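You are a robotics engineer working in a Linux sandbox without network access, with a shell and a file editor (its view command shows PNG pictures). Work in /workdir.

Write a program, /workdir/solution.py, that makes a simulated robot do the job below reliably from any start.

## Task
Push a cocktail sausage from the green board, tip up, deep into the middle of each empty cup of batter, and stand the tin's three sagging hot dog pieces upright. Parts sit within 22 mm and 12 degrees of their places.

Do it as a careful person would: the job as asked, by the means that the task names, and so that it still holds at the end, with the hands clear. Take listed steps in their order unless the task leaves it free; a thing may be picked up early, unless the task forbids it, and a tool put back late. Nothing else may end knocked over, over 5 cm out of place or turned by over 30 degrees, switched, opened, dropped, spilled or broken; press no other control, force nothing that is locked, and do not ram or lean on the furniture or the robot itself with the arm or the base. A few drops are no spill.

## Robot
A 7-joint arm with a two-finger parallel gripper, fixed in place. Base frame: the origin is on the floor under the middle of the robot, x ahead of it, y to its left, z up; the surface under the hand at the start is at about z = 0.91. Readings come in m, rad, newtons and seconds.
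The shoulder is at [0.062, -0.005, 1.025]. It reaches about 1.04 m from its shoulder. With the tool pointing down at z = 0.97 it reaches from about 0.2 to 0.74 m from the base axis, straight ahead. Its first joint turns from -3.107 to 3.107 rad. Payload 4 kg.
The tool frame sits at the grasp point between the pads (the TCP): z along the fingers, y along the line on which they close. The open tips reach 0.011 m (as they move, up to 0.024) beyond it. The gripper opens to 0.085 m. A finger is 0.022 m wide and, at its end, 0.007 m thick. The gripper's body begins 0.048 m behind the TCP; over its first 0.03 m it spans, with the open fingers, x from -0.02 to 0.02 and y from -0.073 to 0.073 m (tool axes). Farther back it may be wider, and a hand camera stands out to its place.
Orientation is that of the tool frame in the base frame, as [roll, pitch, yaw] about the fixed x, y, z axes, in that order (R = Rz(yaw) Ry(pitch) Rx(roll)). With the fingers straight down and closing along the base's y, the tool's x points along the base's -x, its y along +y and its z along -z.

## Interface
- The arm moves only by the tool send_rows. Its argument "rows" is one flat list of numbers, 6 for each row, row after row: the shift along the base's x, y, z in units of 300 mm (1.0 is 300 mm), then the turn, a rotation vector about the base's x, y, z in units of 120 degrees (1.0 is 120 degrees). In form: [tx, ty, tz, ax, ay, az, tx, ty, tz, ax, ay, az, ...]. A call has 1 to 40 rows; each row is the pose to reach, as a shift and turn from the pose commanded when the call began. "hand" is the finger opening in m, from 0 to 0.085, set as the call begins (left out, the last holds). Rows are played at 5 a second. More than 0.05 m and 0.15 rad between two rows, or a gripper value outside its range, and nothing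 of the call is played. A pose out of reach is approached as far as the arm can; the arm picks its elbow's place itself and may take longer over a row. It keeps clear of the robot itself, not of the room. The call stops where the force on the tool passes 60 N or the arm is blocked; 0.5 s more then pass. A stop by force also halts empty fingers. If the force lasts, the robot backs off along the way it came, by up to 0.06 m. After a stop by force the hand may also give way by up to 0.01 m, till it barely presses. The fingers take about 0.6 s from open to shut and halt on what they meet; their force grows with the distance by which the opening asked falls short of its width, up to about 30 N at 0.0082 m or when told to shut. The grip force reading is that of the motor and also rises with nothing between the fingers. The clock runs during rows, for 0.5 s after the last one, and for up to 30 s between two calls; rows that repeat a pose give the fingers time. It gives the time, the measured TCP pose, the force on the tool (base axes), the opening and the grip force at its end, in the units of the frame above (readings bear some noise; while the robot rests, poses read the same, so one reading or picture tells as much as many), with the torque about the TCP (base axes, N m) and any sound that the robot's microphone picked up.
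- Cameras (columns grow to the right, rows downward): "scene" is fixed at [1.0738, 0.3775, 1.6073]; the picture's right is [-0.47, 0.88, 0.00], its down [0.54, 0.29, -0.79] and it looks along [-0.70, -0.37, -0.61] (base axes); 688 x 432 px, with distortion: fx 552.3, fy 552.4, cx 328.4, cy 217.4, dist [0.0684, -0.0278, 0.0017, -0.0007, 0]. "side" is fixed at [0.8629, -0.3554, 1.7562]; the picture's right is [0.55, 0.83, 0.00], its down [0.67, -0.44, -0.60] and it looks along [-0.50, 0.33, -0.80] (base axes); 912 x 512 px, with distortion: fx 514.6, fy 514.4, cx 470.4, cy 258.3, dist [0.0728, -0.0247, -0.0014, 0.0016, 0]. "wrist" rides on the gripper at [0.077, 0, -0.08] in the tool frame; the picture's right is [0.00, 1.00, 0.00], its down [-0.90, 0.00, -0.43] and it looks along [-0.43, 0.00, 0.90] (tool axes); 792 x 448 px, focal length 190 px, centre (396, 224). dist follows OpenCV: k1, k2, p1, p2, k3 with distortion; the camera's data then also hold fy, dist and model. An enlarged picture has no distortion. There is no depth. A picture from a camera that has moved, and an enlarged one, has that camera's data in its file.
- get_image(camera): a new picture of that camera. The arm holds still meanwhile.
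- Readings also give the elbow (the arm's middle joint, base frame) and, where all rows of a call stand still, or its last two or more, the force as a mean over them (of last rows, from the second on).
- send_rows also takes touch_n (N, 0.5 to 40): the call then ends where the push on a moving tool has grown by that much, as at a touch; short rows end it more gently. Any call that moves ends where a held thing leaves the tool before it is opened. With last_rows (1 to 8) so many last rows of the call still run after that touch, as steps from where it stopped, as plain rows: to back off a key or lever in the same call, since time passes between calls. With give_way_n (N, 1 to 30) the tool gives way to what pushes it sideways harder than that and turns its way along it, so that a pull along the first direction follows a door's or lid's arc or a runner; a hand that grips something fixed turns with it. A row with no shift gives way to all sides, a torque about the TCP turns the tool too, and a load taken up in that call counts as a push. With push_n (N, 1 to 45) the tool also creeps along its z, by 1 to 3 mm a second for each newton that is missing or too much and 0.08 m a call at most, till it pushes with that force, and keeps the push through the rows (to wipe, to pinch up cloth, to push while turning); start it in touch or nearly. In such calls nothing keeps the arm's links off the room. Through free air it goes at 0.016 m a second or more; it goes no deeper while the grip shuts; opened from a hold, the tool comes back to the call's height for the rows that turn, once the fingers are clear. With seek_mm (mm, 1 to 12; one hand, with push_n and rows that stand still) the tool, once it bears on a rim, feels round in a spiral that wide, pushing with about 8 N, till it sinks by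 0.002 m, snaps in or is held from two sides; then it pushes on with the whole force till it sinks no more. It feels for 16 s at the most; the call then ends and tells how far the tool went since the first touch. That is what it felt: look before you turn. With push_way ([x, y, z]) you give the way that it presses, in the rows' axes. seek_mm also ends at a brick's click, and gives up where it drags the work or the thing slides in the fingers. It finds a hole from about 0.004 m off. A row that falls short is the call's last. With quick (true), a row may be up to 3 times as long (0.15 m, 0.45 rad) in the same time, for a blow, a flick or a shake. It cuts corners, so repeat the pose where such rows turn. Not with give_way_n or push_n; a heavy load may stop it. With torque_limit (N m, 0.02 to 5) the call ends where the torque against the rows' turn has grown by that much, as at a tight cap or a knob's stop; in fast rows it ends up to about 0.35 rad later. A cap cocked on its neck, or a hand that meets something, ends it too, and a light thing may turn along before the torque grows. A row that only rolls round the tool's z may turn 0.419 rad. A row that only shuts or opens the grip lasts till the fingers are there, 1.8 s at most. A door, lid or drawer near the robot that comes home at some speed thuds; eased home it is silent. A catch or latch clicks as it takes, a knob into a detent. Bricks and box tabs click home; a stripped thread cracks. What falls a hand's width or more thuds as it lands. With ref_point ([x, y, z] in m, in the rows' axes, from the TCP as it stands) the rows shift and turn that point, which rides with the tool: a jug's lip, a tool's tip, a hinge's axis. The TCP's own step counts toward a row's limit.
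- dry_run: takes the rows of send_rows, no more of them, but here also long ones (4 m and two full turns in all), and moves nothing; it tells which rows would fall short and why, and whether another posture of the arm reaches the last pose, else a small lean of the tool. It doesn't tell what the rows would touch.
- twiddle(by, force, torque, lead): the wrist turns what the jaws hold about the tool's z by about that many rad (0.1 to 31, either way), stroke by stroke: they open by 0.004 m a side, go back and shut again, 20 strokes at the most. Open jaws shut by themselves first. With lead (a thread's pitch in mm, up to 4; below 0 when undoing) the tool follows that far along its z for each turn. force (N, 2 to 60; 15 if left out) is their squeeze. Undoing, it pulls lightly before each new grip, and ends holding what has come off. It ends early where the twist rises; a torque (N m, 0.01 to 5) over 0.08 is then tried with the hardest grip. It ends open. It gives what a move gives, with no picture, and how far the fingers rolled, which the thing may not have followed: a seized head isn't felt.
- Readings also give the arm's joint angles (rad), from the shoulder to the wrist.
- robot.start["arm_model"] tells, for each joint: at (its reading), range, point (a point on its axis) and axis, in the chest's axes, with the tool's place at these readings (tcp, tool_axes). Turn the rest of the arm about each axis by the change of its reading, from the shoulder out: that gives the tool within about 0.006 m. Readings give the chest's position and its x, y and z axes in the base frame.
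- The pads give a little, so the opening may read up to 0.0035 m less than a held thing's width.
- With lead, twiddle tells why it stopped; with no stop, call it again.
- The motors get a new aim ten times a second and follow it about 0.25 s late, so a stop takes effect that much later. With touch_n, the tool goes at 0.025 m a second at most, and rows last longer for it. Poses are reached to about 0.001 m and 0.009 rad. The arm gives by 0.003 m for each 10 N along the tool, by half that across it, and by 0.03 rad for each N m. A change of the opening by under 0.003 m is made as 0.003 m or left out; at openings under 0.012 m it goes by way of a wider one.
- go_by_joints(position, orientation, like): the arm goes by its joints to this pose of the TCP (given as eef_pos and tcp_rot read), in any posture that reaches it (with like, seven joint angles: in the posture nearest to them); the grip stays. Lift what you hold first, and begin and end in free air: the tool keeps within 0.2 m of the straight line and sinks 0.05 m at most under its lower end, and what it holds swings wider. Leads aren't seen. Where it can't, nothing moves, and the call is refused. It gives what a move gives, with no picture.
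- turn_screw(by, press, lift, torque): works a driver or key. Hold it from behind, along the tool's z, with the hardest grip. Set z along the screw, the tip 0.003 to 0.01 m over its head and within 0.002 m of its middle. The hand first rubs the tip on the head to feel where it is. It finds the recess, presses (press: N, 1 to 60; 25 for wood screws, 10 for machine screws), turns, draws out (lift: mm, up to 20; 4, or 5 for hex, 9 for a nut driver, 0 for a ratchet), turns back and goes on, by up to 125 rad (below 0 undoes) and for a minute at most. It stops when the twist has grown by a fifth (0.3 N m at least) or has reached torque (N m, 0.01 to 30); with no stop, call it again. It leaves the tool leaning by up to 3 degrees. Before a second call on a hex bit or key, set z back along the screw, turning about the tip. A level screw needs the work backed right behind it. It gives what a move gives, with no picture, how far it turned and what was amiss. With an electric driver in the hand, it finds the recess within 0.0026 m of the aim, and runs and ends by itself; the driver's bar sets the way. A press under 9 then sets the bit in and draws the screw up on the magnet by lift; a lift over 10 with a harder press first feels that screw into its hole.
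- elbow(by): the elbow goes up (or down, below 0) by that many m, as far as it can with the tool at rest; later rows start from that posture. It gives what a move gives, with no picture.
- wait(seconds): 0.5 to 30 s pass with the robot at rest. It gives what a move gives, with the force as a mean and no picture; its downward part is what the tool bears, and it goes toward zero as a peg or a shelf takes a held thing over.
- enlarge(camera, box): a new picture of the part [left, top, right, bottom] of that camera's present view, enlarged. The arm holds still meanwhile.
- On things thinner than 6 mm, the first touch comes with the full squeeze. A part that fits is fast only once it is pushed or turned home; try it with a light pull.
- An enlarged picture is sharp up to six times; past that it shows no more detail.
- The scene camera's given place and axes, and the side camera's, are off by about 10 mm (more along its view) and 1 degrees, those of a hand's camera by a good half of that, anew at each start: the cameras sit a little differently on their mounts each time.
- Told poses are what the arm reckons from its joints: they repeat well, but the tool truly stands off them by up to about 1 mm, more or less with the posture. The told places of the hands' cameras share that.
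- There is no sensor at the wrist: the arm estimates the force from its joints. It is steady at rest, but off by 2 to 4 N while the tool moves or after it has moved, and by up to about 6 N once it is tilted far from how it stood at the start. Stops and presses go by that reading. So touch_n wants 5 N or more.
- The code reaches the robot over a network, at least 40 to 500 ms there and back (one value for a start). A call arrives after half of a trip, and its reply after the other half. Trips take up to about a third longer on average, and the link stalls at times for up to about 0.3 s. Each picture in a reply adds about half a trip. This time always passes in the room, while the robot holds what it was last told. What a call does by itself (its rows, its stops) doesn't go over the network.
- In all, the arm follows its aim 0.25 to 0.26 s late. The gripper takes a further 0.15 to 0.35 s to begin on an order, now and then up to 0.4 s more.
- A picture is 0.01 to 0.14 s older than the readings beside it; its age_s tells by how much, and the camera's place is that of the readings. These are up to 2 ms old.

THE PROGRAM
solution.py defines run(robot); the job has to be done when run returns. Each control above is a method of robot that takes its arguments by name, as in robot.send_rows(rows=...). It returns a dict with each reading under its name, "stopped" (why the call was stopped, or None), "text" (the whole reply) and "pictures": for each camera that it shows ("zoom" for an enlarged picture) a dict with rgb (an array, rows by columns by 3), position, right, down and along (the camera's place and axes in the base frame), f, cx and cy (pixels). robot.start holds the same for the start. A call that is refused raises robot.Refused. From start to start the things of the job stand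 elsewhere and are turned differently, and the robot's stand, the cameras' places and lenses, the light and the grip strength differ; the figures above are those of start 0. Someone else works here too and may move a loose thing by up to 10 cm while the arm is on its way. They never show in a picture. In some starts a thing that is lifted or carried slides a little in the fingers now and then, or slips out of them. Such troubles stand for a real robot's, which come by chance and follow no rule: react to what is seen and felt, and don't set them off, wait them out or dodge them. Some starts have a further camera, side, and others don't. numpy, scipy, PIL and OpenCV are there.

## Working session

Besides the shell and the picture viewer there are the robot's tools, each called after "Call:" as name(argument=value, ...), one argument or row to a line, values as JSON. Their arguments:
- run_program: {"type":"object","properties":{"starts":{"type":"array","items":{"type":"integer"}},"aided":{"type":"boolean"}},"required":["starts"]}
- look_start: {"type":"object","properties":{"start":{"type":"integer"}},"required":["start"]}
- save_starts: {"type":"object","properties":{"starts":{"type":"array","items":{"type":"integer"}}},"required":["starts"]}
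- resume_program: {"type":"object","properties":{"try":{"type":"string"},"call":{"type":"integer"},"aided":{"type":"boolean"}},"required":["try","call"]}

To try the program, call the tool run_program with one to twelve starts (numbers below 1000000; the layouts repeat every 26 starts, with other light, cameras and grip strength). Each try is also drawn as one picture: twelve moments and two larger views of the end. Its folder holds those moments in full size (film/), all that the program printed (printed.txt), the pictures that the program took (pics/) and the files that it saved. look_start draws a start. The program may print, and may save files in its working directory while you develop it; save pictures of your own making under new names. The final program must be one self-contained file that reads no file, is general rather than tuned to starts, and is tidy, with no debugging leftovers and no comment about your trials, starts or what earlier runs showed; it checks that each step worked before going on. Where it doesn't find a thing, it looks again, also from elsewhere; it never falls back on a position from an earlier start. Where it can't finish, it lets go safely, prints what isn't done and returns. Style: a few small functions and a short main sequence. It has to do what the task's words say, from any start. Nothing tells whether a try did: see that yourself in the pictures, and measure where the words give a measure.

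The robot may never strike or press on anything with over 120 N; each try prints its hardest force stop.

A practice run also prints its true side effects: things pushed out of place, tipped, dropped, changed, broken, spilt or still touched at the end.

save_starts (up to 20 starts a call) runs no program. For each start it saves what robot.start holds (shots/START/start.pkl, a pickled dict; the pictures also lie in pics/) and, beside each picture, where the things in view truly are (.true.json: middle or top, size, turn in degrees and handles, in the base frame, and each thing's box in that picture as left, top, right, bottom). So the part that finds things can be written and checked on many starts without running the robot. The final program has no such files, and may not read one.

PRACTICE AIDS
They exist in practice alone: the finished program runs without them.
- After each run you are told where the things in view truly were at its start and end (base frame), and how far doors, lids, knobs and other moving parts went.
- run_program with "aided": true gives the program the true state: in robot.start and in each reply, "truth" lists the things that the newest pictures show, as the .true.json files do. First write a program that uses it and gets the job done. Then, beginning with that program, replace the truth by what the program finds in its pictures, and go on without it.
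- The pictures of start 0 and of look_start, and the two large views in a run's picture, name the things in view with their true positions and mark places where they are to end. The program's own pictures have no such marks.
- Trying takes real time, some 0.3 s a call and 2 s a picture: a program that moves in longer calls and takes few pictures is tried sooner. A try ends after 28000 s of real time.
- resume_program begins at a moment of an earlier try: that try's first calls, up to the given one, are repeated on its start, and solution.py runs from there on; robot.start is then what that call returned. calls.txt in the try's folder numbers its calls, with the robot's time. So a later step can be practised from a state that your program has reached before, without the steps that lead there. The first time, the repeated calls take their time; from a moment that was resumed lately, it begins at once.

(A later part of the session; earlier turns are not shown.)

Call:
run_program(
  starts=[80,63,74,68,78,62,71,73],
)

```text
start 80: the program ran to its end; ended at 981 s after 554 calls; force stops 0; side effects: none; picture: runs/017_start80/film.png
truly, at the start (base frame, m): cocktail sausage middle [0.54, 0.115, 0.942], turned 52.0 degrees; cocktail sausage middle [0.573, -0.028, 0.933], turned -78.0 degrees; cocktail sausage middle [0.582, 0.136, 0.942], turned -114.0 degrees; cocktail sausage middle [0.643, 0.417, 0.933], turned 11.0 degrees; cocktail sausage middle [0.43, 0.044, 0.933], turned 165.0 degrees; cocktail sausage middle [0.585, 0.078, 0.942], turned 117.0 degrees; cocktail sausage middle [0.467, 0.003, 0.933], turned -89.0 degrees; cocktail sausage middle [0.618, 0.476, 0.933], turned -93.0 degrees; cocktail sausage middle [0.664, 0.285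, 0.933], turned -152.0 degrees; hot dog piece middle [0.098, 0.418, 0.94], turned -107.0 degrees; hot dog piece middle [0.151, 0.472, 0.944], turned -173.0 degrees; hot dog piece middle [0.234, 0.408, 0.942], turned -141.0 degrees; hot dog piece middle [0.403, 0.278, 0.921], turned 62.0 degrees; hot dog piece middle [0.397, 0.267, 0.921], turned 62.0 degrees; hot dog piece middle [0.41, 0.289, 0.921], turned 62.0 degrees; hot dog piece middle [0.382, 0.247, 0.921], turned 61.0 degrees
truly, at the end (base frame, m): cocktail sausage middle [0.335, 0.549, 0.937], turned 113.0 degrees; cocktail sausage middle [0.159, 0.37, 0.937], turned -18.0 degrees; cocktail sausage middle [0.274, 0.61, 0.937], turned -24.0 degrees; cocktail sausage middle [0.281, 0.369, 0.937], turned 86.0 degrees; cocktail sausage middle [0.277, 0.49, 0.937], turned -135.0 degrees; cocktail sausage middle [0.215, 0.55, 0.937], turned -108.0 degrees; cocktail sausage middle [0.222, 0.31, 0.936], turned -58.0 degrees; cocktail sausage middle [0.398, 0.488, 0.936], turned 0.0 degrees; cocktail sausage middle [0.339, 0.428, 0.936], turned -107.0 degrees; hot dog piece middle [0.102, 0.42, 0.938], turned -105.0 degrees; hot dog piece middle [0.156, 0.48, 0.941], turned -166.0 degrees; hot dog piece middle [0.229, 0.418, 0.938], turned -136.0 degrees; hot dog piece middle [0.216, 0.44, 0.943], turned 53.0 degrees; hot dog piece middle [0.153, 0.508, 0.945], turned 31.0 degrees; muffin tin middle [0.247, 0.46, 0.925], turned 45.0 degrees; hot dog piece middle [0.095, 0.447, 0.941], turned 45.0 degrees
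truly, parts that move: dial turns from 0 (shut) to 355 (open) degrees: 0 at the start, 0 to 0 on the way, 0 at the end
Looking again: the tin has been moved

start 63: the program ran to its end; ended at 1459 s after 753 calls; force stops 0; side effects: none; picture: runs/017_start63/film.png
truly, at the start (base frame, m): cocktail sausage middle [0.68, 0.284, 0.933], turned 71.0 degrees; cocktail sausage middle [0.531, 0.23, 0.942], turned 89.0 degrees; cocktail sausage middle [0.348, 0.066, 0.933], turned 169.0 degrees; cocktail sausage middle [0.473, 0.408, 0.933], turned -64.0 degrees; cocktail sausage middle [0.456, -0.013, 0.933], turned 39.0 degrees; cocktail sausage middle [0.409, 0.02, 0.933], turned 175.0 degrees; cocktail sausage middle [0.537, 0.385, 0.933], turned 127.0 degrees; cocktail sausage middle [0.534, 0.329, 0.933], turned 60.0 degrees; cocktail sausage middle [0.656, 0.367, 0.933], turned 30.0 degrees; hot dog piece middle [-0.008, 0.453, 0.94], turned -107.0 degrees; hot dog piece middle [0.045, 0.507, 0.944], turned -173.0 degrees; hot dog piece middle [0.128, 0.443, 0.942], turned -141.0 degrees; hot dog piece middle [0.34, 0.262, 0.921], turned -119.0 degrees; hot dog piece middle [0.329, 0.253, 0.921], turned -119.0 degrees; hot dog piece middle [0.343, 0.274, 0.921], turned -118.0 degrees; hot dog piece middle [0.349, 0.285, 0.921], turned -119.0 degrees
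truly, at the end (base frame, m): cocktail sausage middle [0.171, 0.525, 0.936], turned 161.0 degrees; cocktail sausage middle [0.168, 0.646, 0.937], turned 164.0 degrees; cocktail sausage middle [0.11, 0.586, 0.936], turned 170.0 degrees; cocktail sausage middle [0.173, 0.404, 0.936], turned 41.0 degrees; cocktail sausage middle [0.053, 0.407, 0.936], turned 159.0 degrees; cocktail sausage middle [0.23, 0.584, 0.936], turned -110.0 degrees; cocktail sausage middle [0.291, 0.523, 0.936], turned 127.0 degrees; cocktail sausage middle [0.113, 0.345, 0.936], turned 60.0 degrees; cocktail sausage middle [0.232, 0.464, 0.937], turned 105.0 degrees; hot dog piece middle [-0.008, 0.453, 0.94], turned -107.0 degrees; hot dog piece middle [0.05, 0.514, 0.941], turned -167.0 degrees; hot dog piece middle [0.122, 0.453, 0.938], turned -139.0 degrees; hot dog piece middle [0.11, 0.476, 0.943], turned 53.0 degrees; muffin tin middle [0.141, 0.495, 0.925], turned 45.0 degrees; hot dog piece middle [0.047, 0.543, 0.945], turned 31.0 degrees; hot dog piece middle [0.317, 0.359, 0.921], turned 63.0 degrees
truly, parts that move: dial turns from 0 (shut) to 355 (open) degrees: 0 at the start, 0 to 0 on the way, 0 at the end
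Looking again: no grip fits a sagging piece
Looking again: no grip fits a sagging piece
Looking again: no grip fits a sagging piece
Looking again: no grip fits a sagging piece
Looking again: no grip fits a sagging piece
Looking again: no grip fits a sagging piece
Looking again: no grip fits a sagging piece
Not done: cup 12 was not seen with its pieces stood upright.

start 74: the program ran to its end; ended at 919 s after 538 calls; force stops 0; side effects: none; picture: runs/017_start74/film.png
truly, at the start (base frame, m): cocktail sausage middle [0.424, 0.114, 0.942], turned 44.0 degrees; cocktail sausage middle [0.626, 0.291, 0.92], turned -45.0 degrees; cocktail sausage middle [0.522, -0.007, 0.933], turned 66.0 degrees; cocktail sausage middle [0.614, 0.516, 0.933], turned -25.0 degrees; cocktail sausage middle [0.518, 0.122, 0.942], turned -27.0 degrees; cocktail sausage middle [0.454, 0.086, 0.942], turned 8.0 degrees; cocktail sausage middle [0.479, 0.168, 0.942], turned 78.0 degrees; cocktail sausage middle [0.373, 0.101, 0.933], turned -155.0 degrees; cocktail sausage middle [0.581, 0.211, 0.942], turned 151.0 degrees; hot dog piece middle [0.063, 0.453, 0.94], turned -107.0 degrees; hot dog piece middle [0.116, 0.507, 0.944], turned -173.0 degrees; hot dog piece middle [0.199, 0.443, 0.942], turned -141.0 degrees; hot dog piece middle [0.18, 0.476, 0.943], turned 53.0 degrees; hot dog piece middle [0.06, 0.483, 0.941], turned 45.0 degrees; muffin tin middle [0.212, 0.495, 0.925], turned 45.0 degrees; hot dog piece middle [0.118, 0.543, 0.945], turned 31.0 degrees
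truly, at the end (base frame, m): cocktail sausage middle [0.24, 0.645, 0.936], turned -165.0 degrees; cocktail sausage middle [0.302, 0.462, 0.937], turned 47.0 degrees; cocktail sausage middle [0.362, 0.522, 0.936], turned 126.0 degrees; cocktail sausage middle [0.243, 0.404, 0.936], turned 5.0 degrees; cocktail sausage middle [0.181, 0.586, 0.936], turned 33.0 degrees; cocktail sausage middle [0.301, 0.583, 0.936], turned 69.0 degrees; cocktail sausage middle [0.242, 0.524, 0.936], turned 152.0 degrees; cocktail sausage middle [0.184, 0.345, 0.936], turned -125.0 degrees; cocktail sausage middle [0.123, 0.407, 0.936], turned -104.0 degrees; hot dog piece middle [0.067, 0.456, 0.938], turned -105.0 degrees; hot dog piece middle [0.123, 0.513, 0.941], turned -166.0 degrees; hot dog piece middle [0.192, 0.453, 0.938], turned -139.0 degrees; hot dog piece middle [0.18, 0.476, 0.943], turned 53.0 degrees; hot dog piece middle [0.118, 0.543, 0.945], turned 31.0 degrees; muffin tin middle [0.212, 0.495, 0.925], turned 45.0 degrees; hot dog piece middle [0.06, 0.483, 0.941], turned 45.0 degrees
truly, parts that move: dial turns from 0 (shut) to 355 (open) degrees: 0 at the start, 0 to 0 on the way, 0 at the end

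start 68: the program ran to its end; ended at 1018 s after 638 calls; force stops 0; side effects: none; picture: runs/017_start68/film.png
truly, at the start (base frame, m): cocktail sausage middle [0.467, 0.013, 0.942], turned 22.0 degrees; cocktail sausage middle [0.486, -0.069, 0.933], turned -155.0 degrees; cocktail sausage middle [0.616, 0.238, 0.92], turned -47.0 degrees; cocktail sausage middle [0.502, 0.113, 0.942], turned -50.0 degrees; cocktail sausage middle [0.592, 0.149, 0.942], turned -62.0 degrees; cocktail sausage middle [0.546, 0.434, 0.933], turned -127.0 degrees; cocktail sausage middle [0.443, -0.041, 0.933], turned -57.0 degrees; cocktail sausage middle [0.741, 0.319, 0.933], turned 108.0 degrees; cocktail sausage middle [0.554, 0.128, 0.942], turned 156.0 degrees; hot dog piece middle [0.063, 0.383, 0.94], turned -107.0 degrees; hot dog piece middle [0.116, 0.437, 0.944], turned -173.0 degrees; hot dog piece middle [0.199, 0.373, 0.942], turned -141.0 degrees; prep board middle [0.544, 0.086, 0.914], turned 45.0 degrees; fork middle [0.64, 0.039, 0.921], turned 53.0 degrees; hot dog piece middle [0.378, 0.173, 0.919], turned 61.0 degrees; hot dog piece middle [0.4, 0.183, 0.921], turned -119.0 degrees
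truly, at the end (base frame, m): cocktail sausage middle [0.301, 0.514, 0.936], turned 67.0 degrees; cocktail sausage middle [0.241, 0.453, 0.937], turned -96.0 degrees; cocktail sausage middle [0.244, 0.332, 0.937], turned -50.0 degrees; cocktail sausage middle [0.18, 0.514, 0.936], turned 10.0 degrees; cocktail sausage middle [0.239, 0.573, 0.937], turned 28.0 degrees; cocktail sausage middle [0.303, 0.392, 0.936], turned -97.0 degrees; cocktail sausage middle [0.363, 0.454, 0.936], turned -27.0 degrees; cocktail sausage middle [0.186, 0.274, 0.937], turned 47.0 degrees; cocktail sausage middle [0.124, 0.333, 0.937], turned -174.0 degrees; hot dog piece middle [0.067, 0.385, 0.938], turned -104.0 degrees; hot dog piece middle [0.121, 0.443, 0.941], turned -167.0 degrees; hot dog piece middle [0.193, 0.383, 0.938], turned -138.0 degrees; hot dog piece middle [0.18, 0.405, 0.943], turned 53.0 degrees; hot dog piece middle [0.118, 0.472, 0.945], turned 31.0 degrees; muffin tin middle [0.212, 0.425, 0.925], turned 45.0 degrees; hot dog piece middle [0.06, 0.412, 0.941], turned 45.0 degrees
truly, parts that move: dial turns from 0 (shut) to 355 (open) degrees: 0 at the start, 0 to 0 on the way, 0 at the end
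  diff_b_a = subtract(b, a)
Looking again: it is no longer where it was seen
Looking again: the grip missed

start 78: the program ran to its end; ended at 1034 s after 540 calls; force stops 0; side effects: none; picture: runs/017_start78/film.png
truly, at the start (base frame, m): cocktail sausage middle [0.337, -0.26, 0.933], turned 117.0 degrees; cocktail sausage middle [0.592, -0.119, 0.942], turned 134.0 degrees; cocktail sausage middle [0.519, -0.164, 0.942], turned -10.0 degrees; cocktail sausage middle [0.709, -0.19, 0.933], turned 136.0 degrees; cocktail sausage middle [0.6, -0.163, 0.942], turned 108.0 degrees; cocktail sausage middle [0.688, 0.108, 0.933], turned -56.0 degrees; cocktail sausage middle [0.66, -0.075, 0.933], turned -116.0 degrees; cocktail sausage middle [0.334, -0.057, 0.933], turned 31.0 degrees; cocktail sausage middle [0.647, 0.069, 0.933], turned 88.0 degrees; hot dog piece middle [0.365, 0.376, 0.94], turned -152.0 degrees; hot dog piece middle [0.441, 0.377, 0.944], turned 142.0 degrees; hot dog piece middle [0.454, 0.273, 0.942], turned 174.0 degrees; prep board middle [0.496, -0.174, 0.914], turned 0.0 degrees; hot dog piece middle [0.462, -0.004, 0.921], turned -164.0 degrees; hot dog piece middle [0.476, -0.005, 0.921], turned -164.0 degrees; hot dog piece middle [0.487, 0.001, 0.921], turned -163.0 degrees
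truly, at the end (base frame, m): cocktail sausage middle [0.625, 0.213, 0.936], turned 162.0 degrees; cocktail sausage middle [0.626, 0.3, 0.936], turned -148.0 degrees; cocktail sausage middle [0.626, 0.387, 0.936], turned 136.0 degrees; cocktail sausage middle [0.542, 0.213, 0.936], turned -179.0 degrees; cocktail sausage middle [0.542, 0.387, 0.936], turned -178.0 degrees; cocktail sausage middle [0.541, 0.3, 0.936], turned -71.0 degrees; cocktail sausage middle [0.374, 0.215, 0.936], turned -116.0 degrees; cocktail sausage middle [0.374, 0.301, 0.936], turned 30.0 degrees; cocktail sausage middle [0.457, 0.214, 0.936], turned 73.0 degrees; hot dog piece middle [0.37, 0.376, 0.938], turned -151.0 degrees; hot dog piece middle [0.449, 0.376, 0.941], turned 148.0 degrees; hot dog piece middle [0.457, 0.284, 0.938], turned 177.0 degrees; hot dog piece middle [0.464, 0.309, 0.943], turned 8.0 degrees; muffin tin middle [0.5, 0.3, 0.925], turned 0.0 degrees; hot dog piece middle [0.467, 0.401, 0.945], turned -14.0 degrees; hot dog piece middle [0.383, 0.399, 0.941], turned 0.0 degrees
truly, parts that move: dial turns from 0 (shut) to 355 (open) degrees: 0 at the start, 0 to 0 on the way, 0 at the end
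Looking again: the tin has been moved

start 62: the program ran to its end; ended at 1334 s after 598 calls; force stops 0; side effects: none; picture: runs/017_start62/film.png
truly, at the start (base frame, m): cocktail sausage middle [0.599, 0.008, 0.933], turned -105.0 degrees; cocktail sausage middle [0.236, -0.024, 0.933], turned 105.0 degrees; cocktail sausage middle [0.278, 0.041, 0.942], turned -42.0 degrees; cocktail sausage middle [0.533, 0.196, 0.933], turned 44.0 degrees; cocktail sausage middle [0.379, 0.026, 0.942], turned 156.0 degrees; cocktail sausage middle [0.603, 0.179, 0.933], turned -130.0 degrees; cocktail sausage middle [0.366, 0.123, 0.942], turned -167.0 degrees; cocktail sausage middle [0.509, 0.098, 0.92], turned -83.0 degrees; cocktail sausage middle [0.554, 0.271, 0.933], turned 56.0 degrees; hot dog piece middle [0.215, 0.626, 0.94], turned -152.0 degrees; hot dog piece middle [0.291, 0.627, 0.944], turned 142.0 degrees; hot dog piece middle [0.304, 0.523, 0.942], turned 174.0 degrees; hot dog piece middle [0.295, 0.305, 0.921], turned 16.0 degrees; hot dog piece middle [0.272, 0.314, 0.92], turned -164.0 degrees; hot dog piece middle [0.29, 0.256, 0.919], turned 16.0 degrees; hot dog piece middle [0.308, 0.303, 0.921], turned 17.0 degrees
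truly, at the end (base frame, m): cocktail sausage middle [0.391, 0.55, 0.936], turned -30.0 degrees; cocktail sausage middle [0.478, 0.465, 0.936], turned 46.0 degrees; cocktail sausage middle [0.476, 0.638, 0.938], turned 47.0 degrees; cocktail sausage middle [0.224, 0.549, 0.936], turned 88.0 degrees; cocktail sausage middle [0.392, 0.637, 0.937], turned 141.0 degrees; cocktail sausage middle [0.393, 0.464, 0.936], turned -145.0 degrees; cocktail sausage middle [0.477, 0.551, 0.936], turned -33.0 degrees; cocktail sausage middle [0.309, 0.463, 0.936], turned 50.0 degrees; cocktail sausage middle [0.225, 0.462, 0.936], turned 131.0 degrees; hot dog piece middle [0.219, 0.625, 0.939], turned -149.0 degrees; hot dog piece middle [0.298, 0.627, 0.941], turned 148.0 degrees; hot dog piece middle [0.307, 0.533, 0.938], turned 179.0 degrees; hot dog piece middle [0.314, 0.559, 0.943], turned 8.0 degrees; muffin tin middle [0.35, 0.55, 0.925], turned 0.0 degrees; hot dog piece middle [0.317, 0.651, 0.945], turned -14.0 degrees; hot dog piece middle [0.233, 0.649, 0.941], turned 0.0 degrees
truly, parts that move: dial turns from 0 (shut) to 355 (open) degrees: 0 at the start, 0 to 0 on the way, 0 at the end
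Looking again: the tin has been moved

start 71: the program ran to its end; ended at 942 s after 570 calls; force stops 0; side effects: none; picture: runs/017_start71/film.png
truly, at the start (base frame, m): cocktail sausage middle [0.514, 0.155, 0.942], turned 80.0 degrees; cocktail sausage middle [0.54, 0.103, 0.942], turned 112.0 degrees; cocktail sausage middle [0.487, 0.112, 0.942], turned 174.0 degrees; cocktail sausage middle [0.541, 0.027, 0.92], turned -133.0 degrees; cocktail sausage middle [0.574, 0.544, 0.933], turned 55.0 degrees; cocktail sausage middle [0.647, 0.377, 0.933], turned 7.0 degrees; cocktail sausage middle [0.608, 0.242, 0.942], turned -14.0 degrees; cocktail sausage middle [0.432, 0.102, 0.942], turned -107.0 degrees; cocktail sausage middle [0.486, 0.0, 0.933], turned 97.0 degrees; hot dog piece middle [0.063, 0.453, 0.94], turned -107.0 degrees; hot dog piece middle [0.116, 0.507, 0.944], turned -173.0 degrees; hot dog piece middle [0.199, 0.443, 0.942], turned -141.0 degrees; prep board middle [0.544, 0.157, 0.914], turned 45.0 degrees; hot dog piece middle [0.378, 0.244, 0.919], turned 61.0 degrees; hot dog piece middle [0.4, 0.253, 0.921], turned -119.0 degrees; hot dog piece middle [0.411, 0.262, 0.921], turned -119.0 degrees
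truly, at the end (base frame, m): cocktail sausage middle [0.301, 0.583, 0.937], turned -155.0 degrees; cocktail sausage middle [0.24, 0.644, 0.937], turned -158.0 degrees; cocktail sausage middle [0.181, 0.585, 0.938], turned -156.0 degrees; cocktail sausage middle [0.245, 0.403, 0.937], turned 177.0 degrees; cocktail sausage middle [0.187, 0.344, 0.936], turned 160.0 degrees; cocktail sausage middle [0.304, 0.462, 0.937], turned 52.0 degrees; cocktail sausage middle [0.242, 0.523, 0.937], turned 1.0 degrees; cocktail sausage middle [0.124, 0.405, 0.938], turned -77.0 degrees; cocktail sausage middle [0.363, 0.523, 0.936], turned 113.0 degrees; hot dog piece middle [0.067, 0.459, 0.938], turned -105.0 degrees; hot dog piece middle [0.121, 0.515, 0.941], turned -167.0 degrees; hot dog piece middle [0.194, 0.454, 0.938], turned -138.0 degrees; hot dog piece middle [0.18, 0.476, 0.943], turned 53.0 degrees; hot dog piece middle [0.118, 0.543, 0.945], turned 31.0 degrees; muffin tin middle [0.212, 0.495, 0.925], turned 45.0 degrees; hot dog piece middle [0.06, 0.483, 0.941], turned 45.0 degrees
truly, parts that move: dial turns from 0 (shut) to 355 (open) degrees: 0 at the start, 0 to 0 on the way, 0 at the end
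Looking again: the tin has been moved

start 73: the program ran to its end; ended at 888 s after 494 calls; force stops 0; side effects: none; picture: runs/017_start73/film.png
truly, at the start (base frame, m): cocktail sausage middle [0.551, -0.067, 0.933], turned 177.0 degrees; cocktail sausage middle [0.583, 0.153, 0.942], turned 120.0 degrees; cocktail sausage middle [0.539, 0.144, 0.942], turned 99.0 degrees; cocktail sausage middle [0.582, -0.032, 0.933], turned -4.0 degrees; cocktail sausage middle [0.836, 0.239, 0.933], turned 88.0 degrees; cocktail sausage middle [0.685, 0.444, 0.933], turned 157.0 degrees; cocktail sausage middle [0.643, 0.207, 0.942], turned 106.0 degrees; cocktail sausage middle [0.665, 0.404, 0.933], turned -91.0 degrees; cocktail sausage middle [0.488, 0.062, 0.942], turned -79.0 degrees; hot dog piece middle [0.098, 0.418, 0.94], turned -107.0 degrees; hot dog piece middle [0.151, 0.472, 0.944], turned -173.0 degrees; hot dog piece middle [0.234, 0.408, 0.942], turned -141.0 degrees; hot dog piece middle [0.359, 0.238, 0.92], turned -119.0 degrees; hot dog piece middle [0.382, 0.247, 0.921], turned 61.0 degrees; hot dog piece middle [0.393, 0.255, 0.921], turned 62.0 degrees; hot dog piece middle [0.397, 0.267, 0.921], turned 62.0 degrees
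truly, at the end (base frame, m): cocktail sausage middle [0.398, 0.485, 0.936], turned -123.0 degrees; cocktail sausage middle [0.277, 0.609, 0.937], turned -136.0 degrees; cocktail sausage middle [0.337, 0.547, 0.936], turned -172.0 degrees; cocktail sausage middle [0.277, 0.488, 0.936], turned 11.0 degrees; cocktail sausage middle [0.221, 0.309, 0.937], turned -152.0 degrees; cocktail sausage middle [0.28, 0.368, 0.937], turned -128.0 degrees; cocktail sausage middle [0.16, 0.37, 0.937], turned -149.0 degrees; cocktail sausage middle [0.339, 0.427, 0.936], turned -31.0 degrees; cocktail sausage middle [0.216, 0.55, 0.937], turned -50.0 degrees; hot dog piece middle [0.102, 0.42, 0.938], turned -105.0 degrees; hot dog piece middle [0.156, 0.479, 0.941], turned -167.0 degrees; hot dog piece middle [0.229, 0.419, 0.938], turned -137.0 degrees; hot dog piece middle [0.216, 0.44, 0.943], turned 53.0 degrees; hot dog piece middle [0.153, 0.508, 0.945], turned 31.0 degrees; muffin tin middle [0.247, 0.46, 0.925], turned 45.0 degrees; hot dog piece middle [0.095, 0.447, 0.941], turned 45.0 degrees
truly, parts that move: dial turns from 0 (shut) to 355 (open) degrees: 0 at the start, 0 to 0 on the way, 0 at the end
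```

```bash
cd /workdir; grep -n -A6 "examine" runs/017_start63/trace.txt | tail -75 | cut -c1-220; for s in 80 78 62 71; do grep -h "tin_in_place" runs/017_start$s/trace.txt | cut -c1-150; echo; done
```

```text
120-   plan cost 4.81 w 20 gcost 1.23 pitch 30 tip in tool [ 0.  -0.  11.4] q [ 1.8 -0.2  0.9  1.1] [1.2 0.3 1.7 0.6] to tip [120.4 453.3 964.8] mid [120.4 453.3 941.8] tilt 0.0 dir -56 xyaw -141 cpu 0.9
121-   [339] shows True [-0.3  0.5  0.8]
122-   [340] feel 0.0 err [ 0.4 -0.3 -0.2] F [0.5, -1.7, -2.5] w 0.0293 0.0 dq [-0.2  0.  -0.3 -0.   0.1 -0.  -0.1]
123-   [341] holds True 0.0187 5.9
--
127:748 [362] examine [110.6 466.1 939.5] cpu 1.2 errs [0.29, 0.3, 0.31, 0.38, 0.39, 0.39, 0.73, 0.73]
128-      tip [108.6 473.9 971.7] mid [107.5 476.3 948.9] tilt 6.4 dir -64 xyaw 52
129-      tip [121.7 452.7 962.1] mid [120.6 453.3 939.2] tilt 3.1 dir -29 xyaw -138
130-   [369] refused go_by_joints it found no way there; nothing moved [0.  0.4 1.1] [ 1.7  0.2  0.   1.4  0.   1.4 -0.1] [1.707, 0.651, -0.017, 0.717, -0.017, 1.974, -0.131]
131:774 [377] examine [ 49.3 527.2 939.5] cpu 1.1 errs [0.18, 0.18, 0.19, 0.19, 0.29, 0.52, 0.52, 0.52]
132-      tip [ 39.7 543.9 975.4] mid [ 43.8 544.4 952.8] tilt 10.1 dir -173 xyaw 32
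133-      tip [ 35.4 497.3 967.4] mid [ 42.1 505.9 947.2] tilt 28.2 dir -128 xyaw -175
134-   plan cost 2.30 w 9 gcost 0.50 pitch 15 tip in tool [-7.6  0.  10. ] q [ 1.8  0.1  0.7 -1.5] [ 1.3 -0.3  1.3 -1.2] to tip [ 48.5 513.9 967.7] mid [ 48.5 513.9 944.7] tilt 0.0 dir -167 xyaw -171 cpu 1.3
135-   [381] shows True [-0.5  0.5  0.9]
136-   [382] feel 0.0 err [0.3 0.  0.1] F [-1.0, -1.3, -1.4] w 0.0192 0.2 dq [-0.1  0.  -0.1 -0.   0.1  0.  -0.1]
137-   [383] holds True 0.0089 15.2
--
142:831 [404] examine [ 49.3 527.2 939.5] cpu 1.1 errs [0.19, 0.19, 0.19, 0.27, 0.28, 0.28, 0.29, 0.62]
143-      tip [ 47.9 514.6 968.3] mid [ 48.4 514.5 945.3] tilt 1.1 dir 165 xyaw -169
144-      tip [ 39.8 543.9 975.3] mid [ 43.7 544.5 952.6] tilt 10.0 dir -170 xyaw 31
145-   [411] refused go_by_joints it found no way there; nothing moved [0.  0.4 1.1] [ 1.7  0.1  0.   1.5 -0.   1.5  0.1] [1.665, 0.391, -0.021, 1.15, 0.014, 1.798, 0.037]
146:856 [419] examine [ -9.9 467.9 939.5] cpu 1.2 errs [0.21, 0.24, 0.41, 0.65, 0.75, 0.77, 0.81, 0.82]
147-      tip [-15.  441.3 958. ] mid [ -8.3 453.8 939.9] tilt 38.1 dir -118 xyaw -105
148-      tip [-14.6 485.2 966.9] mid [-13.7 483.8 944. ] tilt 4.2 dir 123 xyaw 44
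149-Looking again: no grip fits a sagging piece
150-   [419] holds False 0.0139 0.0
151-   [450] refused go_by_joints it found no way there; nothing moved [0.1 0.4 1.2] [ 1.4  0.1  0.   1.2  0.   1.6 -0. ] [1.382, 0.436, -0.016, 0.73, 0.009, 1.976, 0.017]
152-   [455] shows True [-3.3 -0.4  0.1]
--
207:956 [470] examine [ -9.8 467.7 939.5] cpu 1.2 errs [0.23, 0.24, 0.4, 0.65, 0.77, 0.79, 0.81, 0.82]
208-      tip [-15.  441.  958.1] mid [ -8.3 453.5 940. ] tilt 38.0 dir -118 xyaw -105
209-      tip [-14.3 485.1 967.2] mid [-14.1 483.5 944.2] tilt 4.0 dir 97 xyaw 44
210-Looking again: no grip fits a sagging piece
211-   [470] holds False 0.0139 0.0
212-   [501] refused go_by_joints it found no way there; nothing moved [0.1 0.4 1.2] [ 1.4  0.1  0.   1.2  0.   1.6 -0. ] [1.382, 0.433, -0.009, 0.737, 0.002, 1.969, 0.019]
213-   [506] shows True [-3.2 -0.5  0.1]
--
268:1056 [521] examine [ -9.5 466.9 939.5] cpu 1.2 errs [0.24, 0.29, 0.32, 0.66, 0.74, 0.77, 0.8, 0.82]
269-      tip [-14.9 440.2 957.5] mid [ -8.4 452.5 939.2] tilt 37.3 dir -118 xyaw -103
270-      tip [-15.5 483.8 966.4] mid [-14.1 483.  943.5] tilt 4.0 dir 149 xyaw 47
271-Looking again: no grip fits a sagging piece
272-   [521] holds False 0.0139 0.0
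273-   [552] refused go_by_joints it found no way there; nothing moved [0.1 0.4 1.2] [ 1.4  0.1  0.   1.2  0.   1.6 -0. ] [1.396, 0.433, 0.0, 0.737, 0.0, 1.972, 0.026]
274-   [557] shows True [-3.3 -0.5  0. ]
--
329:1157 [572] examine [ -9.8 467.6 939.5] cpu 1.2 errs [0.23, 0.24, 0.4, 0.65, 0.76, 0.79, 0.8, 0.86]
330-      tip [-14.7 440.8 958.3] mid [ -8.1 453.3 940.2] tilt 37.9 dir -118 xyaw -105
331-      tip [-14.2 484.7 967.6] mid [-13.7 483.3 944.7] tilt 3.6 dir 108 xyaw 44
332-Looking again: no grip fits a sagging piece
333-   [572] holds False 0.0139 0.1
334-   [603] refused go_by_joints it found no way there; nothing moved [0.1 0.4 1.2] [ 1.4  0.1  0.   1.2  0.   1.6 -0. ] [1.396, 0.433, 0.019, 0.738, -0.01, 1.97, 0.03]
335-   [608] shows True [-3.3 -0.4  0.3]
--
390:1257 [623] examine [ -9.7 467.3 939.5] cpu 1.1 errs [0.21, 0.24, 0.24, 0.66, 0.76, 0.78, 0.79, 0.81]
391-      tip [-15.  440.9 957.9] mid [ -8.4 453.3 939.7] tilt 37.7 dir -118 xyaw -105
392-      tip [-14.4 484.9 967.2] mid [-14.1 483.4 944.3] tilt 3.7 dir 105 xyaw 44
393-Looking again: no grip fits a sagging piece
394-   [623] holds False 0.0139 0.0
395-   [654] refused go_by_joints it found no way there; nothing moved [0.1 0.4 1.2] [ 1.4  0.1  0.   1.2  0.   1.6 -0. ] [1.384, 0.431, -0.012, 0.742, 0.007, 1.965, 0.024]
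396-   [659] shows True [-3.3 -0.2  0.4]
--
451:1357 [674] examine [-10.  468.4 939.5] cpu 1.1 errs [0.22, 0.31, 0.66, 0.66, 0.76, 0.78, 0.82, 0.82]
452-      tip [-18.1 483.2 964.9] mid [-13.  482.1 942.5] tilt 13.2 dir 168 xyaw 71
453-      tip [-15.1 441.6 958.2] mid [ -8.5 453.9 939.9] tilt 37.5 dir -118 xyaw -105
454-Looking again: no grip fits a sagging piece
455-   [674] holds False 0.0139 0.0
456-   [705] refused go_by_joints it found no way there; nothing moved [0.1 0.4 1.2] [ 1.4  0.1  0.   1.2  0.   1.6 -0. ] [1.386, 0.438, -0.002, 0.728, -0.002, 1.977, 0.021]
457-   [710] shows True [-3.3 -0.5  0.1]
--
512:1456 [725] examine [ -9.7 467.5 939.5] cpu 1.1 errs [0.23, 0.28, 0.59, 0.66, 0.77, 0.8, 0.8, 0.81]
513-      tip [-14.9 440.8 958.2] mid [ -8.4 453.2 939.9] tilt 37.3 dir -118 xyaw -105
514-      tip [-17.  483.8 965.5] mid [-13.6 482.1 942.8] tilt 9.5 dir 154 xyaw 59
515-Looking again: no grip fits a sagging piece
516-   [725] holds False 0.0139 0.1
517-Not done: cup 12 was not seen with its pieces stood upright.
   [54] tin_in_place False []
   [116] tin_in_place True []
   [148] tin_in_place True [2.8 2.3 2.9 2.5 2.8 1.3]
   [179] tin_in_place True [4.  1.9]
   [211] tin_in_place True [1.6 1.2 1.4 1.8 0.9 1. ]
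   [242] tin_in_place True [1.6 1.7 1.8 2.5 1.3 1.6]
   [274] tin_in_place True [1.8 1.4 0.7 0.7 0.9 0.3 1.5 0.9]
   [305] tin_in_place True [0.3 0.1 0.2 0.6 0.4 2.5]
   [336] tin_in_place True [1.  1.1 0.9 0.7 1.  0.5 1.8]
   [367] tin_in_place True [3.1 2.6 1.  1.2 0.8 1.1 1.2 0.4 1.6]

   [54] tin_in_place False []
   [116] tin_in_place True []
   [148] tin_in_place True [2.2 1.1 2.  1.6 1.1 0.5]
   [179] tin_in_place True [1.9 1.4 1.4 3. ]
   [210] tin_in_place True [1.  1.2 1.  1.7 1.4 0.9]
   [241] tin_in_place True [1.6 2.  1.7 2.2 0.8 1.3]
   [273] tin_in_place True [3.2 1.7 2. ]
   [304] tin_in_place True [1.5 1.2 1.  1.5 1.4 1.9]
   [335] tin_in_place True [1.6 1.9 1.4 0.9 1.4 1.8 3. ]
   [366] tin_in_place True [1.3 1.5 1.8 2.  0.3 1.7]

   [55] tin_in_place False []
   [118] tin_in_place True []
   [151] tin_in_place True [2.8 1.8]
   [184] tin_in_place True [2.1 1.7 1.7 0.9 0.2]
   [215] tin_in_place True [5.6 1.5 1.7 1.5 2.2 1.5 2.1 1.5 0.8]
   [247] tin_in_place True [1.3 0.4 0.9 0.3 0.4 1. ]
   [280] tin_in_place True [1.7 3.4 0.7 1.  1.1 1.4 2.7 2.  4.6]
   [311] tin_in_place True [5.7 2.2 1.4 1.5 1.7 0.7 1.5 1.5]
   [342] tin_in_place True [0.6 0.9 0.3 1.3 1.1 0.8]
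   [416] tin_in_place True [2.3 0.5 0.4 1.4 0.9 0.4 0.4 0.5]

   [54] tin_in_place False []
   [116] tin_in_place True []
   [148] tin_in_place True [2.  1.5 2.3 1.6 1.3 0.2]
   [179] tin_in_place True [5.6 1.1 1.5]
   [210] tin_in_place True [1.4 0.7 1.6 1.7 0.5 1.5]
   [241] tin_in_place True [1.2 1.6 1.4 1.5 0.9 0.3]
   [272] tin_in_place True [5.5 0.6 0.6]
   [304] tin_in_place True [10.4  3.1  3.5  3.1  3.2  1.3  1.9  1.5  2.4]
   [335] tin_in_place True [0.9 0.8 0.4 0.6 1.2 1.7 1.4]
   [388] tin_in_place True [0.7 1.  1.1 0.8 1.4 1.3]
```

```bash
cd /workdir && grep -h "STOP\|refused\|SOUND" runs/017_start*/trace.txt | cut -c1-200 | awk '{$1=""; print}' | cut -c1-170 | head -60; grep -n -B14 -A8 "Looking again" runs/017_start68/trace.txt | cut -c1-230
```

```text
 STOP stopped in row 13: the force on the tool changed by as much as was asked; the commanded pose now lies on the r [2.0, -1.0, 3.0] 0.0189 [0.2762, 0.0763, 0.9684]
 refused go_by_joints it found no way there; nothing moved [0.4 0.6 1.1] [ 1. 0.7 0. 0.7 0. 1.4 -0. ] [-1.925, -0.941, -1.874, 0.552, -1.115, 1.63, 0.37]
 refused go_by_joints it found no way there; nothing moved [0.5 0.6 1.1] [ 0.9 0.7 0. 0.7 0. 1.4 -0. ] [-1.925, -0.941, -1.874, 0.552, -1.115, 1.63, 0.37]
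 refused go_by_joints it found no way there; nothing moved [0. 0.4 1.1] [ 1.7 0.2 0. 1.4 0.1 1.3 -0.4] [1.21, 0.728, -0.023, 0.55, 0.014, 1.861, 0.056]
 refused go_by_joints it found no way there; nothing moved [0. 0.4 1.1] [ 1.7 0.1 0. 1.5 0. 1.4 -0.4] [1.278, 0.649, -0.028, 0.703, 0.005, 1.888, -0.07]
 refused go_by_joints it found no way there; nothing moved [0.1 0.4 1.1] [ 1.6 0.1 0. 1.6 0.1 1.3 -0.5] [1.044, 0.719, -0.016, 0.574, 0.016, 1.951, 0.03]
 STOP stopped in row 7: the force on the tool changed by as much as was asked; the commanded pose now lies on the ro [1.7, -2.2, 1.6] 0.0087 [0.3098, 0.6171, 0.9714]
 refused go_by_joints it found no way there; nothing moved [0.1 0.5 1.1] [ 1.7 0.1 0. 1.6 0.1 1.1 -0.4] [1.649, 0.703, 0.04, 0.641, 0.059, 1.513, -0.298]
 refused go_by_joints it found no way there; nothing moved [0.1 0.5 1.1] [ 1.7 0.1 0. 1.6 0.1 1.1 -0.4] [1.63, 0.703, -0.017, 0.644, 0.105, 1.511, -0.316]
 refused go_by_joints it found no way there; nothing moved [0.1 0.4 1.2] [ 1.4 0.1 0. 1.2 -0. 1.6 0.1] [1.377, 0.419, -0.012, 0.759, 0.003, 1.96, 0.023]
 refused go_by_joints it found no way there; nothing moved [-0. 0.5 1.1] [ 1.7 0.5 0. 1. 0. 1.6 -0.3] [1.457, 0.703, -0.017, 0.618, 0.026, 1.618, -0.058]
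 refused go_by_joints it found no way there; nothing moved [0. 0.4 1.1] [ 1.7 0.2 0. 1.5 0. 1.3 -0.2] [1.461, 0.75, -0.017, 0.513, 0.016, 1.981, 0.019]
 refused go_by_joints it found no way there; nothing moved [0. 0.5 1.1] [ 1.7 0.3 0. 1.3 0.1 1.4 -0.4] [1.325, 0.71, -0.012, 0.592, 0.012, 1.738, -0.04]
 refused go_by_joints it found no way there; nothing moved [0. 0.3 1.1] [ 1.6 0.1 0. 1.5 -0. 1.6 -0.1] [1.578, 0.506, -0.026, 0.969, 0.009, 1.866, -0.009]
 refused go_by_joints it found no way there; nothing moved [0. 0.4 1.1] [ 1.7 0.2 0. 1.4 0. 1.4 -0.3] [1.426, 0.737, -0.028, 0.539, 0.017, 1.963, -0.073]
 refused go_by_joints it found no way there; nothing moved [0.1 0.5 1.1] [ 1.6 0.2 0. 1.4 0.1 1.3 -0.5] [1.11, 0.695, -0.023, 0.616, 0.016, 1.829, 0.031]
 refused go_by_joints it found no way there; nothing moved [0. 0.3 1.1] [ 1.6 0.1 0. 1.5 -0. 1.7 -0.2] [1.37, 0.356, -0.04, 1.203, 0.016, 1.782, 0.016]
 refused go_by_joints it found no way there; nothing moved [0. 0.4 1.1] [ 1.7 0.1 0. 1.5 0. 1.4 -0.4] [1.26, 0.668, -0.049, 0.67, 0.023, 1.906, -0.072]
 refused go_by_joints it found no way there; nothing moved [0. 0.4 1.1] [ 1.7 0.2 0. 1.4 -0. 1.6 -0.4] [1.258, 0.552, -0.026, 0.89, 0.021, 1.899, 0.028]
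 refused go_by_joints it found no way there; nothing moved [0.1 0.4 1.1] [ 1.6 0.1 0. 1.5 -0. 1.5 -0.1] [1.682, 0.532, -0.061, 0.925, -0.023, 1.876, -0.279]
 refused go_by_joints it found no way there; nothing moved [0.1 0.4 1.1] [ 1.6 0.1 0. 1.5 -0. 1.5 -0.1] [1.686, 0.532, -0.056, 0.923, -0.023, 1.878, -0.279]
 refused go_by_joints it found no way there; nothing moved [0. 0.4 1.1] [ 1.7 0.2 0. 1.4 0. 1.4 -0.1] [1.707, 0.651, -0.017, 0.717, -0.017, 1.974, -0.131]
 STOP stopped in row 5: the force on the tool changed by as much as was asked; the commanded pose now lies on the ro [0.4, -0.3, -1.3] 0.0089 [0.0589, 0.5159, 0.9755]
 refused go_by_joints it found no way there; nothing moved [0. 0.4 1.1] [ 1.7 0.2 0. 1.4 0. 1.4 -0.1] [1.703, 0.648, -0.024, 0.723, -0.012, 1.969, -0.138]
 refused go_by_joints it found no way there; nothing moved [0. 0.4 1.1] [ 1.7 0.1 0. 1.5 -0. 1.5 0.1] [1.665, 0.391, -0.021, 1.15, 0.014, 1.798, 0.037]
 refused go_by_joints it found no way there; nothing moved [0.1 0.4 1.2] [ 1.4 0.1 0. 1.2 0. 1.6 -0. ] [1.382, 0.436, -0.016, 0.73, 0.009, 1.976, 0.017]
 refused go_by_joints it found no way there; nothing moved [0. 0.4 1.1] [ 1.7 0.1 0. 1.5 -0. 1.5 0.1] [1.66, 0.393, -0.033, 1.145, 0.021, 1.801, 0.03]
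 refused go_by_joints it found no way there; nothing moved [0.1 0.4 1.2] [ 1.4 0.1 0. 1.2 0. 1.6 -0. ] [1.382, 0.433, -0.009, 0.737, 0.002, 1.969, 0.019]
 refused go_by_joints it found no way there; nothing moved [0. 0.4 1.1] [ 1.7 0.1 0. 1.5 -0. 1.5 0.1] [1.663, 0.391, -0.023, 1.15, 0.014, 1.801, 0.031]
 refused go_by_joints it found no way there; nothing moved [0.1 0.4 1.2] [ 1.4 0.1 0. 1.2 0. 1.6 -0. ] [1.396, 0.433, 0.0, 0.737, 0.0, 1.972, 0.026]
 refused go_by_joints it found no way there; nothing moved [0. 0.4 1.1] [ 1.7 0.1 0. 1.5 -0. 1.5 0.1] [1.658, 0.394, -0.035, 1.145, 0.019, 1.803, 0.033]
 refused go_by_joints it found no way there; nothing moved [0.1 0.4 1.2] [ 1.4 0.1 0. 1.2 0. 1.6 -0. ] [1.396, 0.433, 0.019, 0.738, -0.01, 1.97, 0.03]
 refused go_by_joints it found no way there; nothing moved [0. 0.4 1.1] [ 1.7 0.1 0. 1.5 -0. 1.5 0.1] [1.66, 0.393, -0.03, 1.147, 0.017, 1.801, 0.035]
 refused go_by_joints it found no way there; nothing moved [0.1 0.4 1.2] [ 1.4 0.1 0. 1.2 0. 1.6 -0. ] [1.384, 0.431, -0.012, 0.742, 0.007, 1.965, 0.024]
 refused go_by_joints it found no way there; nothing moved [0. 0.4 1.1] [ 1.7 0.1 0. 1.5 -0. 1.5 0.1] [1.655, 0.398, -0.037, 1.14, 0.016, 1.805, 0.035]
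 refused go_by_joints it found no way there; nothing moved [0.1 0.4 1.2] [ 1.4 0.1 0. 1.2 0. 1.6 -0. ] [1.386, 0.438, -0.002, 0.728, -0.002, 1.977, 0.021]
 refused go_by_joints it found no way there; nothing moved [0. 0.4 1.1] [ 1.7 0.1 0. 1.5 -0. 1.5 0.1] [1.667, 0.391, -0.021, 1.15, 0.016, 1.798, 0.035]
 refused go_by_joints it found no way there; nothing moved [0. 0.3 1.1] [ 1.7 0.1 0. 1.5 -0. 1.5 -0.4] [1.649, 0.415, -0.035, 1.114, -0.063, 1.792, -0.419]
 refused go_by_joints it found no way there; nothing moved [0. 0.3 1.1] [ 1.7 0.1 0. 1.5 -0. 1.5 -0.4] [1.644, 0.417, -0.044, 1.11, -0.061, 1.796, -0.426]
 refused go_by_joints it found no way there; nothing moved [0. 0.3 1.1] [ 1.7 0.1 0. 1.5 -0. 1.5 -0.4] [1.644, 0.415, -0.044, 1.112, -0.061, 1.792, -0.422]
 STOP stopped in row 5: the force on the tool changed by as much as was asked; the commanded pose now lies on the ro [0.2, 0.6, 1.5] 0.0088 [0.1341, 0.4455, 0.9727]
 refused go_by_joints it found no way there; nothing moved [-0. 0.4 1.1] [ 1.7 0.4 0. 1.2 -0. 1.8 -0.2] [1.545, 0.475, -0.035, 1.021, 0.017, 1.847, -0.009]
 refused go_by_joints it found no way there; nothing moved [-0. 0.4 1.1] [ 1.7 0.4 0. 1.2 -0. 1.8 -0.2] [1.543, 0.473, -0.028, 1.021, 0.007, 1.847, -0.007]
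 STOP stopped in row 14: the force on the tool changed by as much as was asked; the commanded pose now lies on the r [1.5, 0.6, -0.5] 0.0189 [0.5465, 0.1591, 0.9676]
 refused go_by_joints it found no way there; nothing moved [0. 0.5 1.1] [ 1.7 0.3 0. 1.2 0. 1.5 -0.3] [1.421, 0.686, -0.016, 0.635, 0.017, 1.723, -0.065]
 refused go_by_joints it found no way there; nothing moved [0. 0.4 1.1] [ 1.7 0.1 0. 1.5 0.1 1.3 -0.5] [1.276, 0.703, -0.01, 0.599, 0.005, 1.84, -0.049]
 refused go_by_joints it found no way there; nothing moved [0. 0.3 1.1] [ 1.7 0.1 0. 1.5 -0. 1.6 -0.4] [1.216, 0.456, -0.061, 1.052, 0.012, 1.833, -0.051]
 STOP stopped in row 5: the force on the tool changed by as much as was asked; the commanded pose now lies on the ro [-0.8, 0.9, 1.1] 0.0085 [0.1311, 0.5155, 0.9752]
 refused go_by_joints it found no way there; nothing moved [-0. 0.4 1.1] [ 1.7 0.5 0. 1. -0. 1.8 -0.1] [1.546, 0.597, -0.035, 0.813, 0.019, 1.93, -0.01]
 refused go_by_joints it found no way there; nothing moved [-0. 0.4 1.1] [ 1.7 0.5 0. 1. -0. 1.8 -0.1] [1.559, 0.6, -0.002, 0.808, 0.0, 1.936, 0.003]
 refused go_by_joints it found no way there; nothing moved [0. 0.4 1.1] [ 1.6 0.1 0. 1.5 0. 1.4 -0.3] [1.642, 0.6, -0.042, 0.806, -0.054, 1.918, -0.379]
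 refused go_by_joints it found no way there; nothing moved [0. 0.4 1.1] [ 1.6 0.1 0. 1.5 0. 1.4 -0.3] [1.644, 0.607, -0.045, 0.796, -0.047, 1.925, -0.387]
 refused go_by_joints it found no way there; nothing moved [0. 0.4 1.1] [ 1.7 0.2 0. 1.4 0.1 1.3 -0.4] [1.227, 0.731, -0.021, 0.543, 0.014, 1.869, 0.056]
 refused go_by_joints it found no way there; nothing moved [0. 0.3 1.1] [ 1.7 0.1 0. 1.5 -0. 1.6 -0.4] [1.255, 0.449, -0.037, 1.063, 0.019, 1.829, 0.021]
 refused go_by_joints it found no way there; nothing moved [0.1 0.4 1.1] [ 1.7 0.1 0. 1.5 0.1 1.3 -0.5] [1.176, 0.698, -0.019, 0.613, 0.01, 1.929, -0.04]
 refused go_by_joints it found no way there; nothing moved [0. 0.3 1.1] [ 1.6 0.2 0. 1.4 -0.1 1.7 -0.5] [1.101, 0.398, -0.024, 1.138, 0.003, 1.801, -0.031]
 refused go_by_joints it found no way there; nothing moved [0.1 0.4 1.1] [ 1.5 0.1 0. 1.5 -0. 1.5 -0.5] [1.028, 0.634, -0.054, 0.749, 0.024, 1.957, -0.037]
 refused go_by_joints it found no way there; nothing moved [0. 0.4 1.1] [ 1.7 0.1 0. 1.5 0. 1.4 -0.5] [1.553, 0.534, -0.059, 0.923, -0.049, 1.868, -0.401]
 refused go_by_joints it found no way there; nothing moved [0. 0.4 1.1] [ 1.7 0.1 0. 1.5 0. 1.4 -0.5] [1.566, 0.534, -0.03, 0.922, -0.065, 1.871, -0.393]
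 refused go_by_joints it found no way there; nothing moved [0.1 0.4 1.1] [ 1.6 0.1 0. 1.5 0. 1.4 -0.2] [1.696, 0.661, -0.047, 0.698, -0.044, 1.965, -0.375]
86-      tip [546.2 434.4 956.1] mid [546.2 434.4 933.1] tilt 0.0 dir 0 xyaw 0
87-   plan cost 1.06 w 20 gcost 0.06 pitch 10 tip in tool [ 3.5 -0.   3.8] q [ 1.  -0.   1.2  0.1] [ 1.8 -0.1  0.9  0.4] to tip [303.8 393.2 959. ] mid [303.8 393.2 936. ] tilt 0.0 dir 0 xyaw 75 cpu 0.2
88-   [268] shows True [-2.7 -0.1  0.1]
89-   [269] feel 0.0 err [ 0.2  0.1 -0.4] F [0.2, 0.2, 1.2] w 0.036 0.1 dq [-0. -0. -0. -0.  0. -0. -0.]
90-   [270] holds True 0.0187 12.6
91-   [272] holds True 0.0187 13.0
92-   [273] tin_in_place True [0.9 0.6 1.2 0.6 1.  0.1 0.1]
93-   [275] feel 0.0 err [-0.1 -0.1 -0.2] F [0.0, 0.3, 1.8] w 0.0187 12.1 dq [-0.2  0.  -0.2 -0.   0.1 -0.  -0.1]
94-478 [287] examine [303.8 393.2 936. ] cpu 0.3 errs [0.21, 0.22, 0.23, 0.31, 0.31, 0.32]
95-      tip [304.2 392.1 959.6] mid [303.8 392.6 936.6] tilt 1.6 dir -46 xyaw -5
96-492 [296] examine [614.3 238.1 922.2] cpu 0.3 errs [0.26, 0.26, 0.67, 0.67, 1.09, 1.41]
97-      tip [633.2 254.8 920. ] mid [616.6 238.9 920. ] tilt 90.0 dir 44 xyaw 44
98-   plan cost 12.27 w 20 gcost 4.93 pitch 90 tip in tool [20. -0. 16.] q [ 1.  -0.   1.3  0.4] [ 1.7 -0.   1.   1.5] to tip [496.5  62.6 929. ] mid [496.5  39.6 929. ] tilt 90.0 dir 90 xyaw 90 cpu 2.8
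99-   [299] shows False [nan nan nan]
100:Looking again: it is no longer where it was seen
101-   [299] holds False 0.036 0.1
102-   [338] shows True [-3.4  0.6  1.4]
103-   [338] shows True [-4.1  0.8  2.2]
104-   [338] shows True [-4.4  1.1  2.1]
105-   [338] shows True [-3.5  0.7  2. ]
106-   [338] shows True [-3.3 -0.1  0.5]
107-   [338] shows True [-3.3  0.1  1.3]
108-   [338] shows True [-3.9 -0.1  0.9]
--
158-   [399] holds True 0.0187 12.8
159-   [400] tin_in_place True [0.4 1.  0.4 0.7 1.  0.6]
160-   [402] feel 0.0 err [-0.1 -0.   0.4] F [-1.2, 0.5, 1.4] w 0.0187 12.2 dq [-0.4  0.1 -0.6 -0.   0.2  0.  -0.2]
161-699 [414] examine [244.6 333.2 936. ] cpu 0.4 errs [0.21, 0.22, 0.23, 0.32, 0.33, 0.33, 0.85, 1.01]
162-      tip [245.  332.7 960.8] mid [245.  332.1 937.8] tilt 1.4 dir 97 xyaw -5
163-      tip [205.7 361.7 962.6] mid [199.4 373.  943.6] tilt 34.2 dir -61 xyaw 25
164-   [421] refused go_by_joints it found no way there; nothing moved [0.  0.3 1.1] [ 1.7  0.1  0.   1.5 -0.   1.5 -0.4] [1.649, 0.415, -0.035, 1.114, -0.063, 1.792, -0.419]
165-718 [429] examine [183.2 394.2 939.5] cpu 1.1 errs [0.32, 0.32, 0.32, 0.32, 0.36, 0.37, 0.57, 0.57]
166-      tip [181.  402.4 971.7] mid [180.3 404.5 948.9] tilt 5.5 dir -73 xyaw 51
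167-      tip [209.3 358.6 958.7] mid [200.3 371.7 942.1] tilt 43.7 dir -55 xyaw -142
168-   plan cost 5.29 w 20 gcost 1.23 pitch 30 tip in tool [ 0.  -0.  11.4] q [ 2.  -0.3  0.9  1.4] [1.5 0.3 1.5 0.7] to tip [194.8 380.6 965.4] mid [194.8 380.6 942.4] tilt 0.0 dir -112 xyaw -140 cpu 0.8
169-   [432] shows True [0.2 1.  1.1]
170-   [433] feel 0.0 err [ 0.2  0.  -0.1] F [0.7, 0.2, 0.6] w 0.0289 0.0 dq [-0.2  0.  -0.2 -0.   0.1 -0.  -0.1]
171-   [434] holds False 0.015 0.0
172:Looking again: the grip missed
173-   [434] holds False 0.015 0.0
174-   [473] shows True [-3.3  0.7  1.4]
175-   [473] shows True [-4.1  0.6  2.1]
176-   [473] shows True [-4.3  0.9  1.7]
177-   [473] shows True [-3.6  0.9  2.1]
178-   [473] shows True [-3.3 -0.   0.7]
179-   [473] shows True [-3.3 -0.   1.3]
180-   [473] shows True [-3.7 -0.2  0.7]
```

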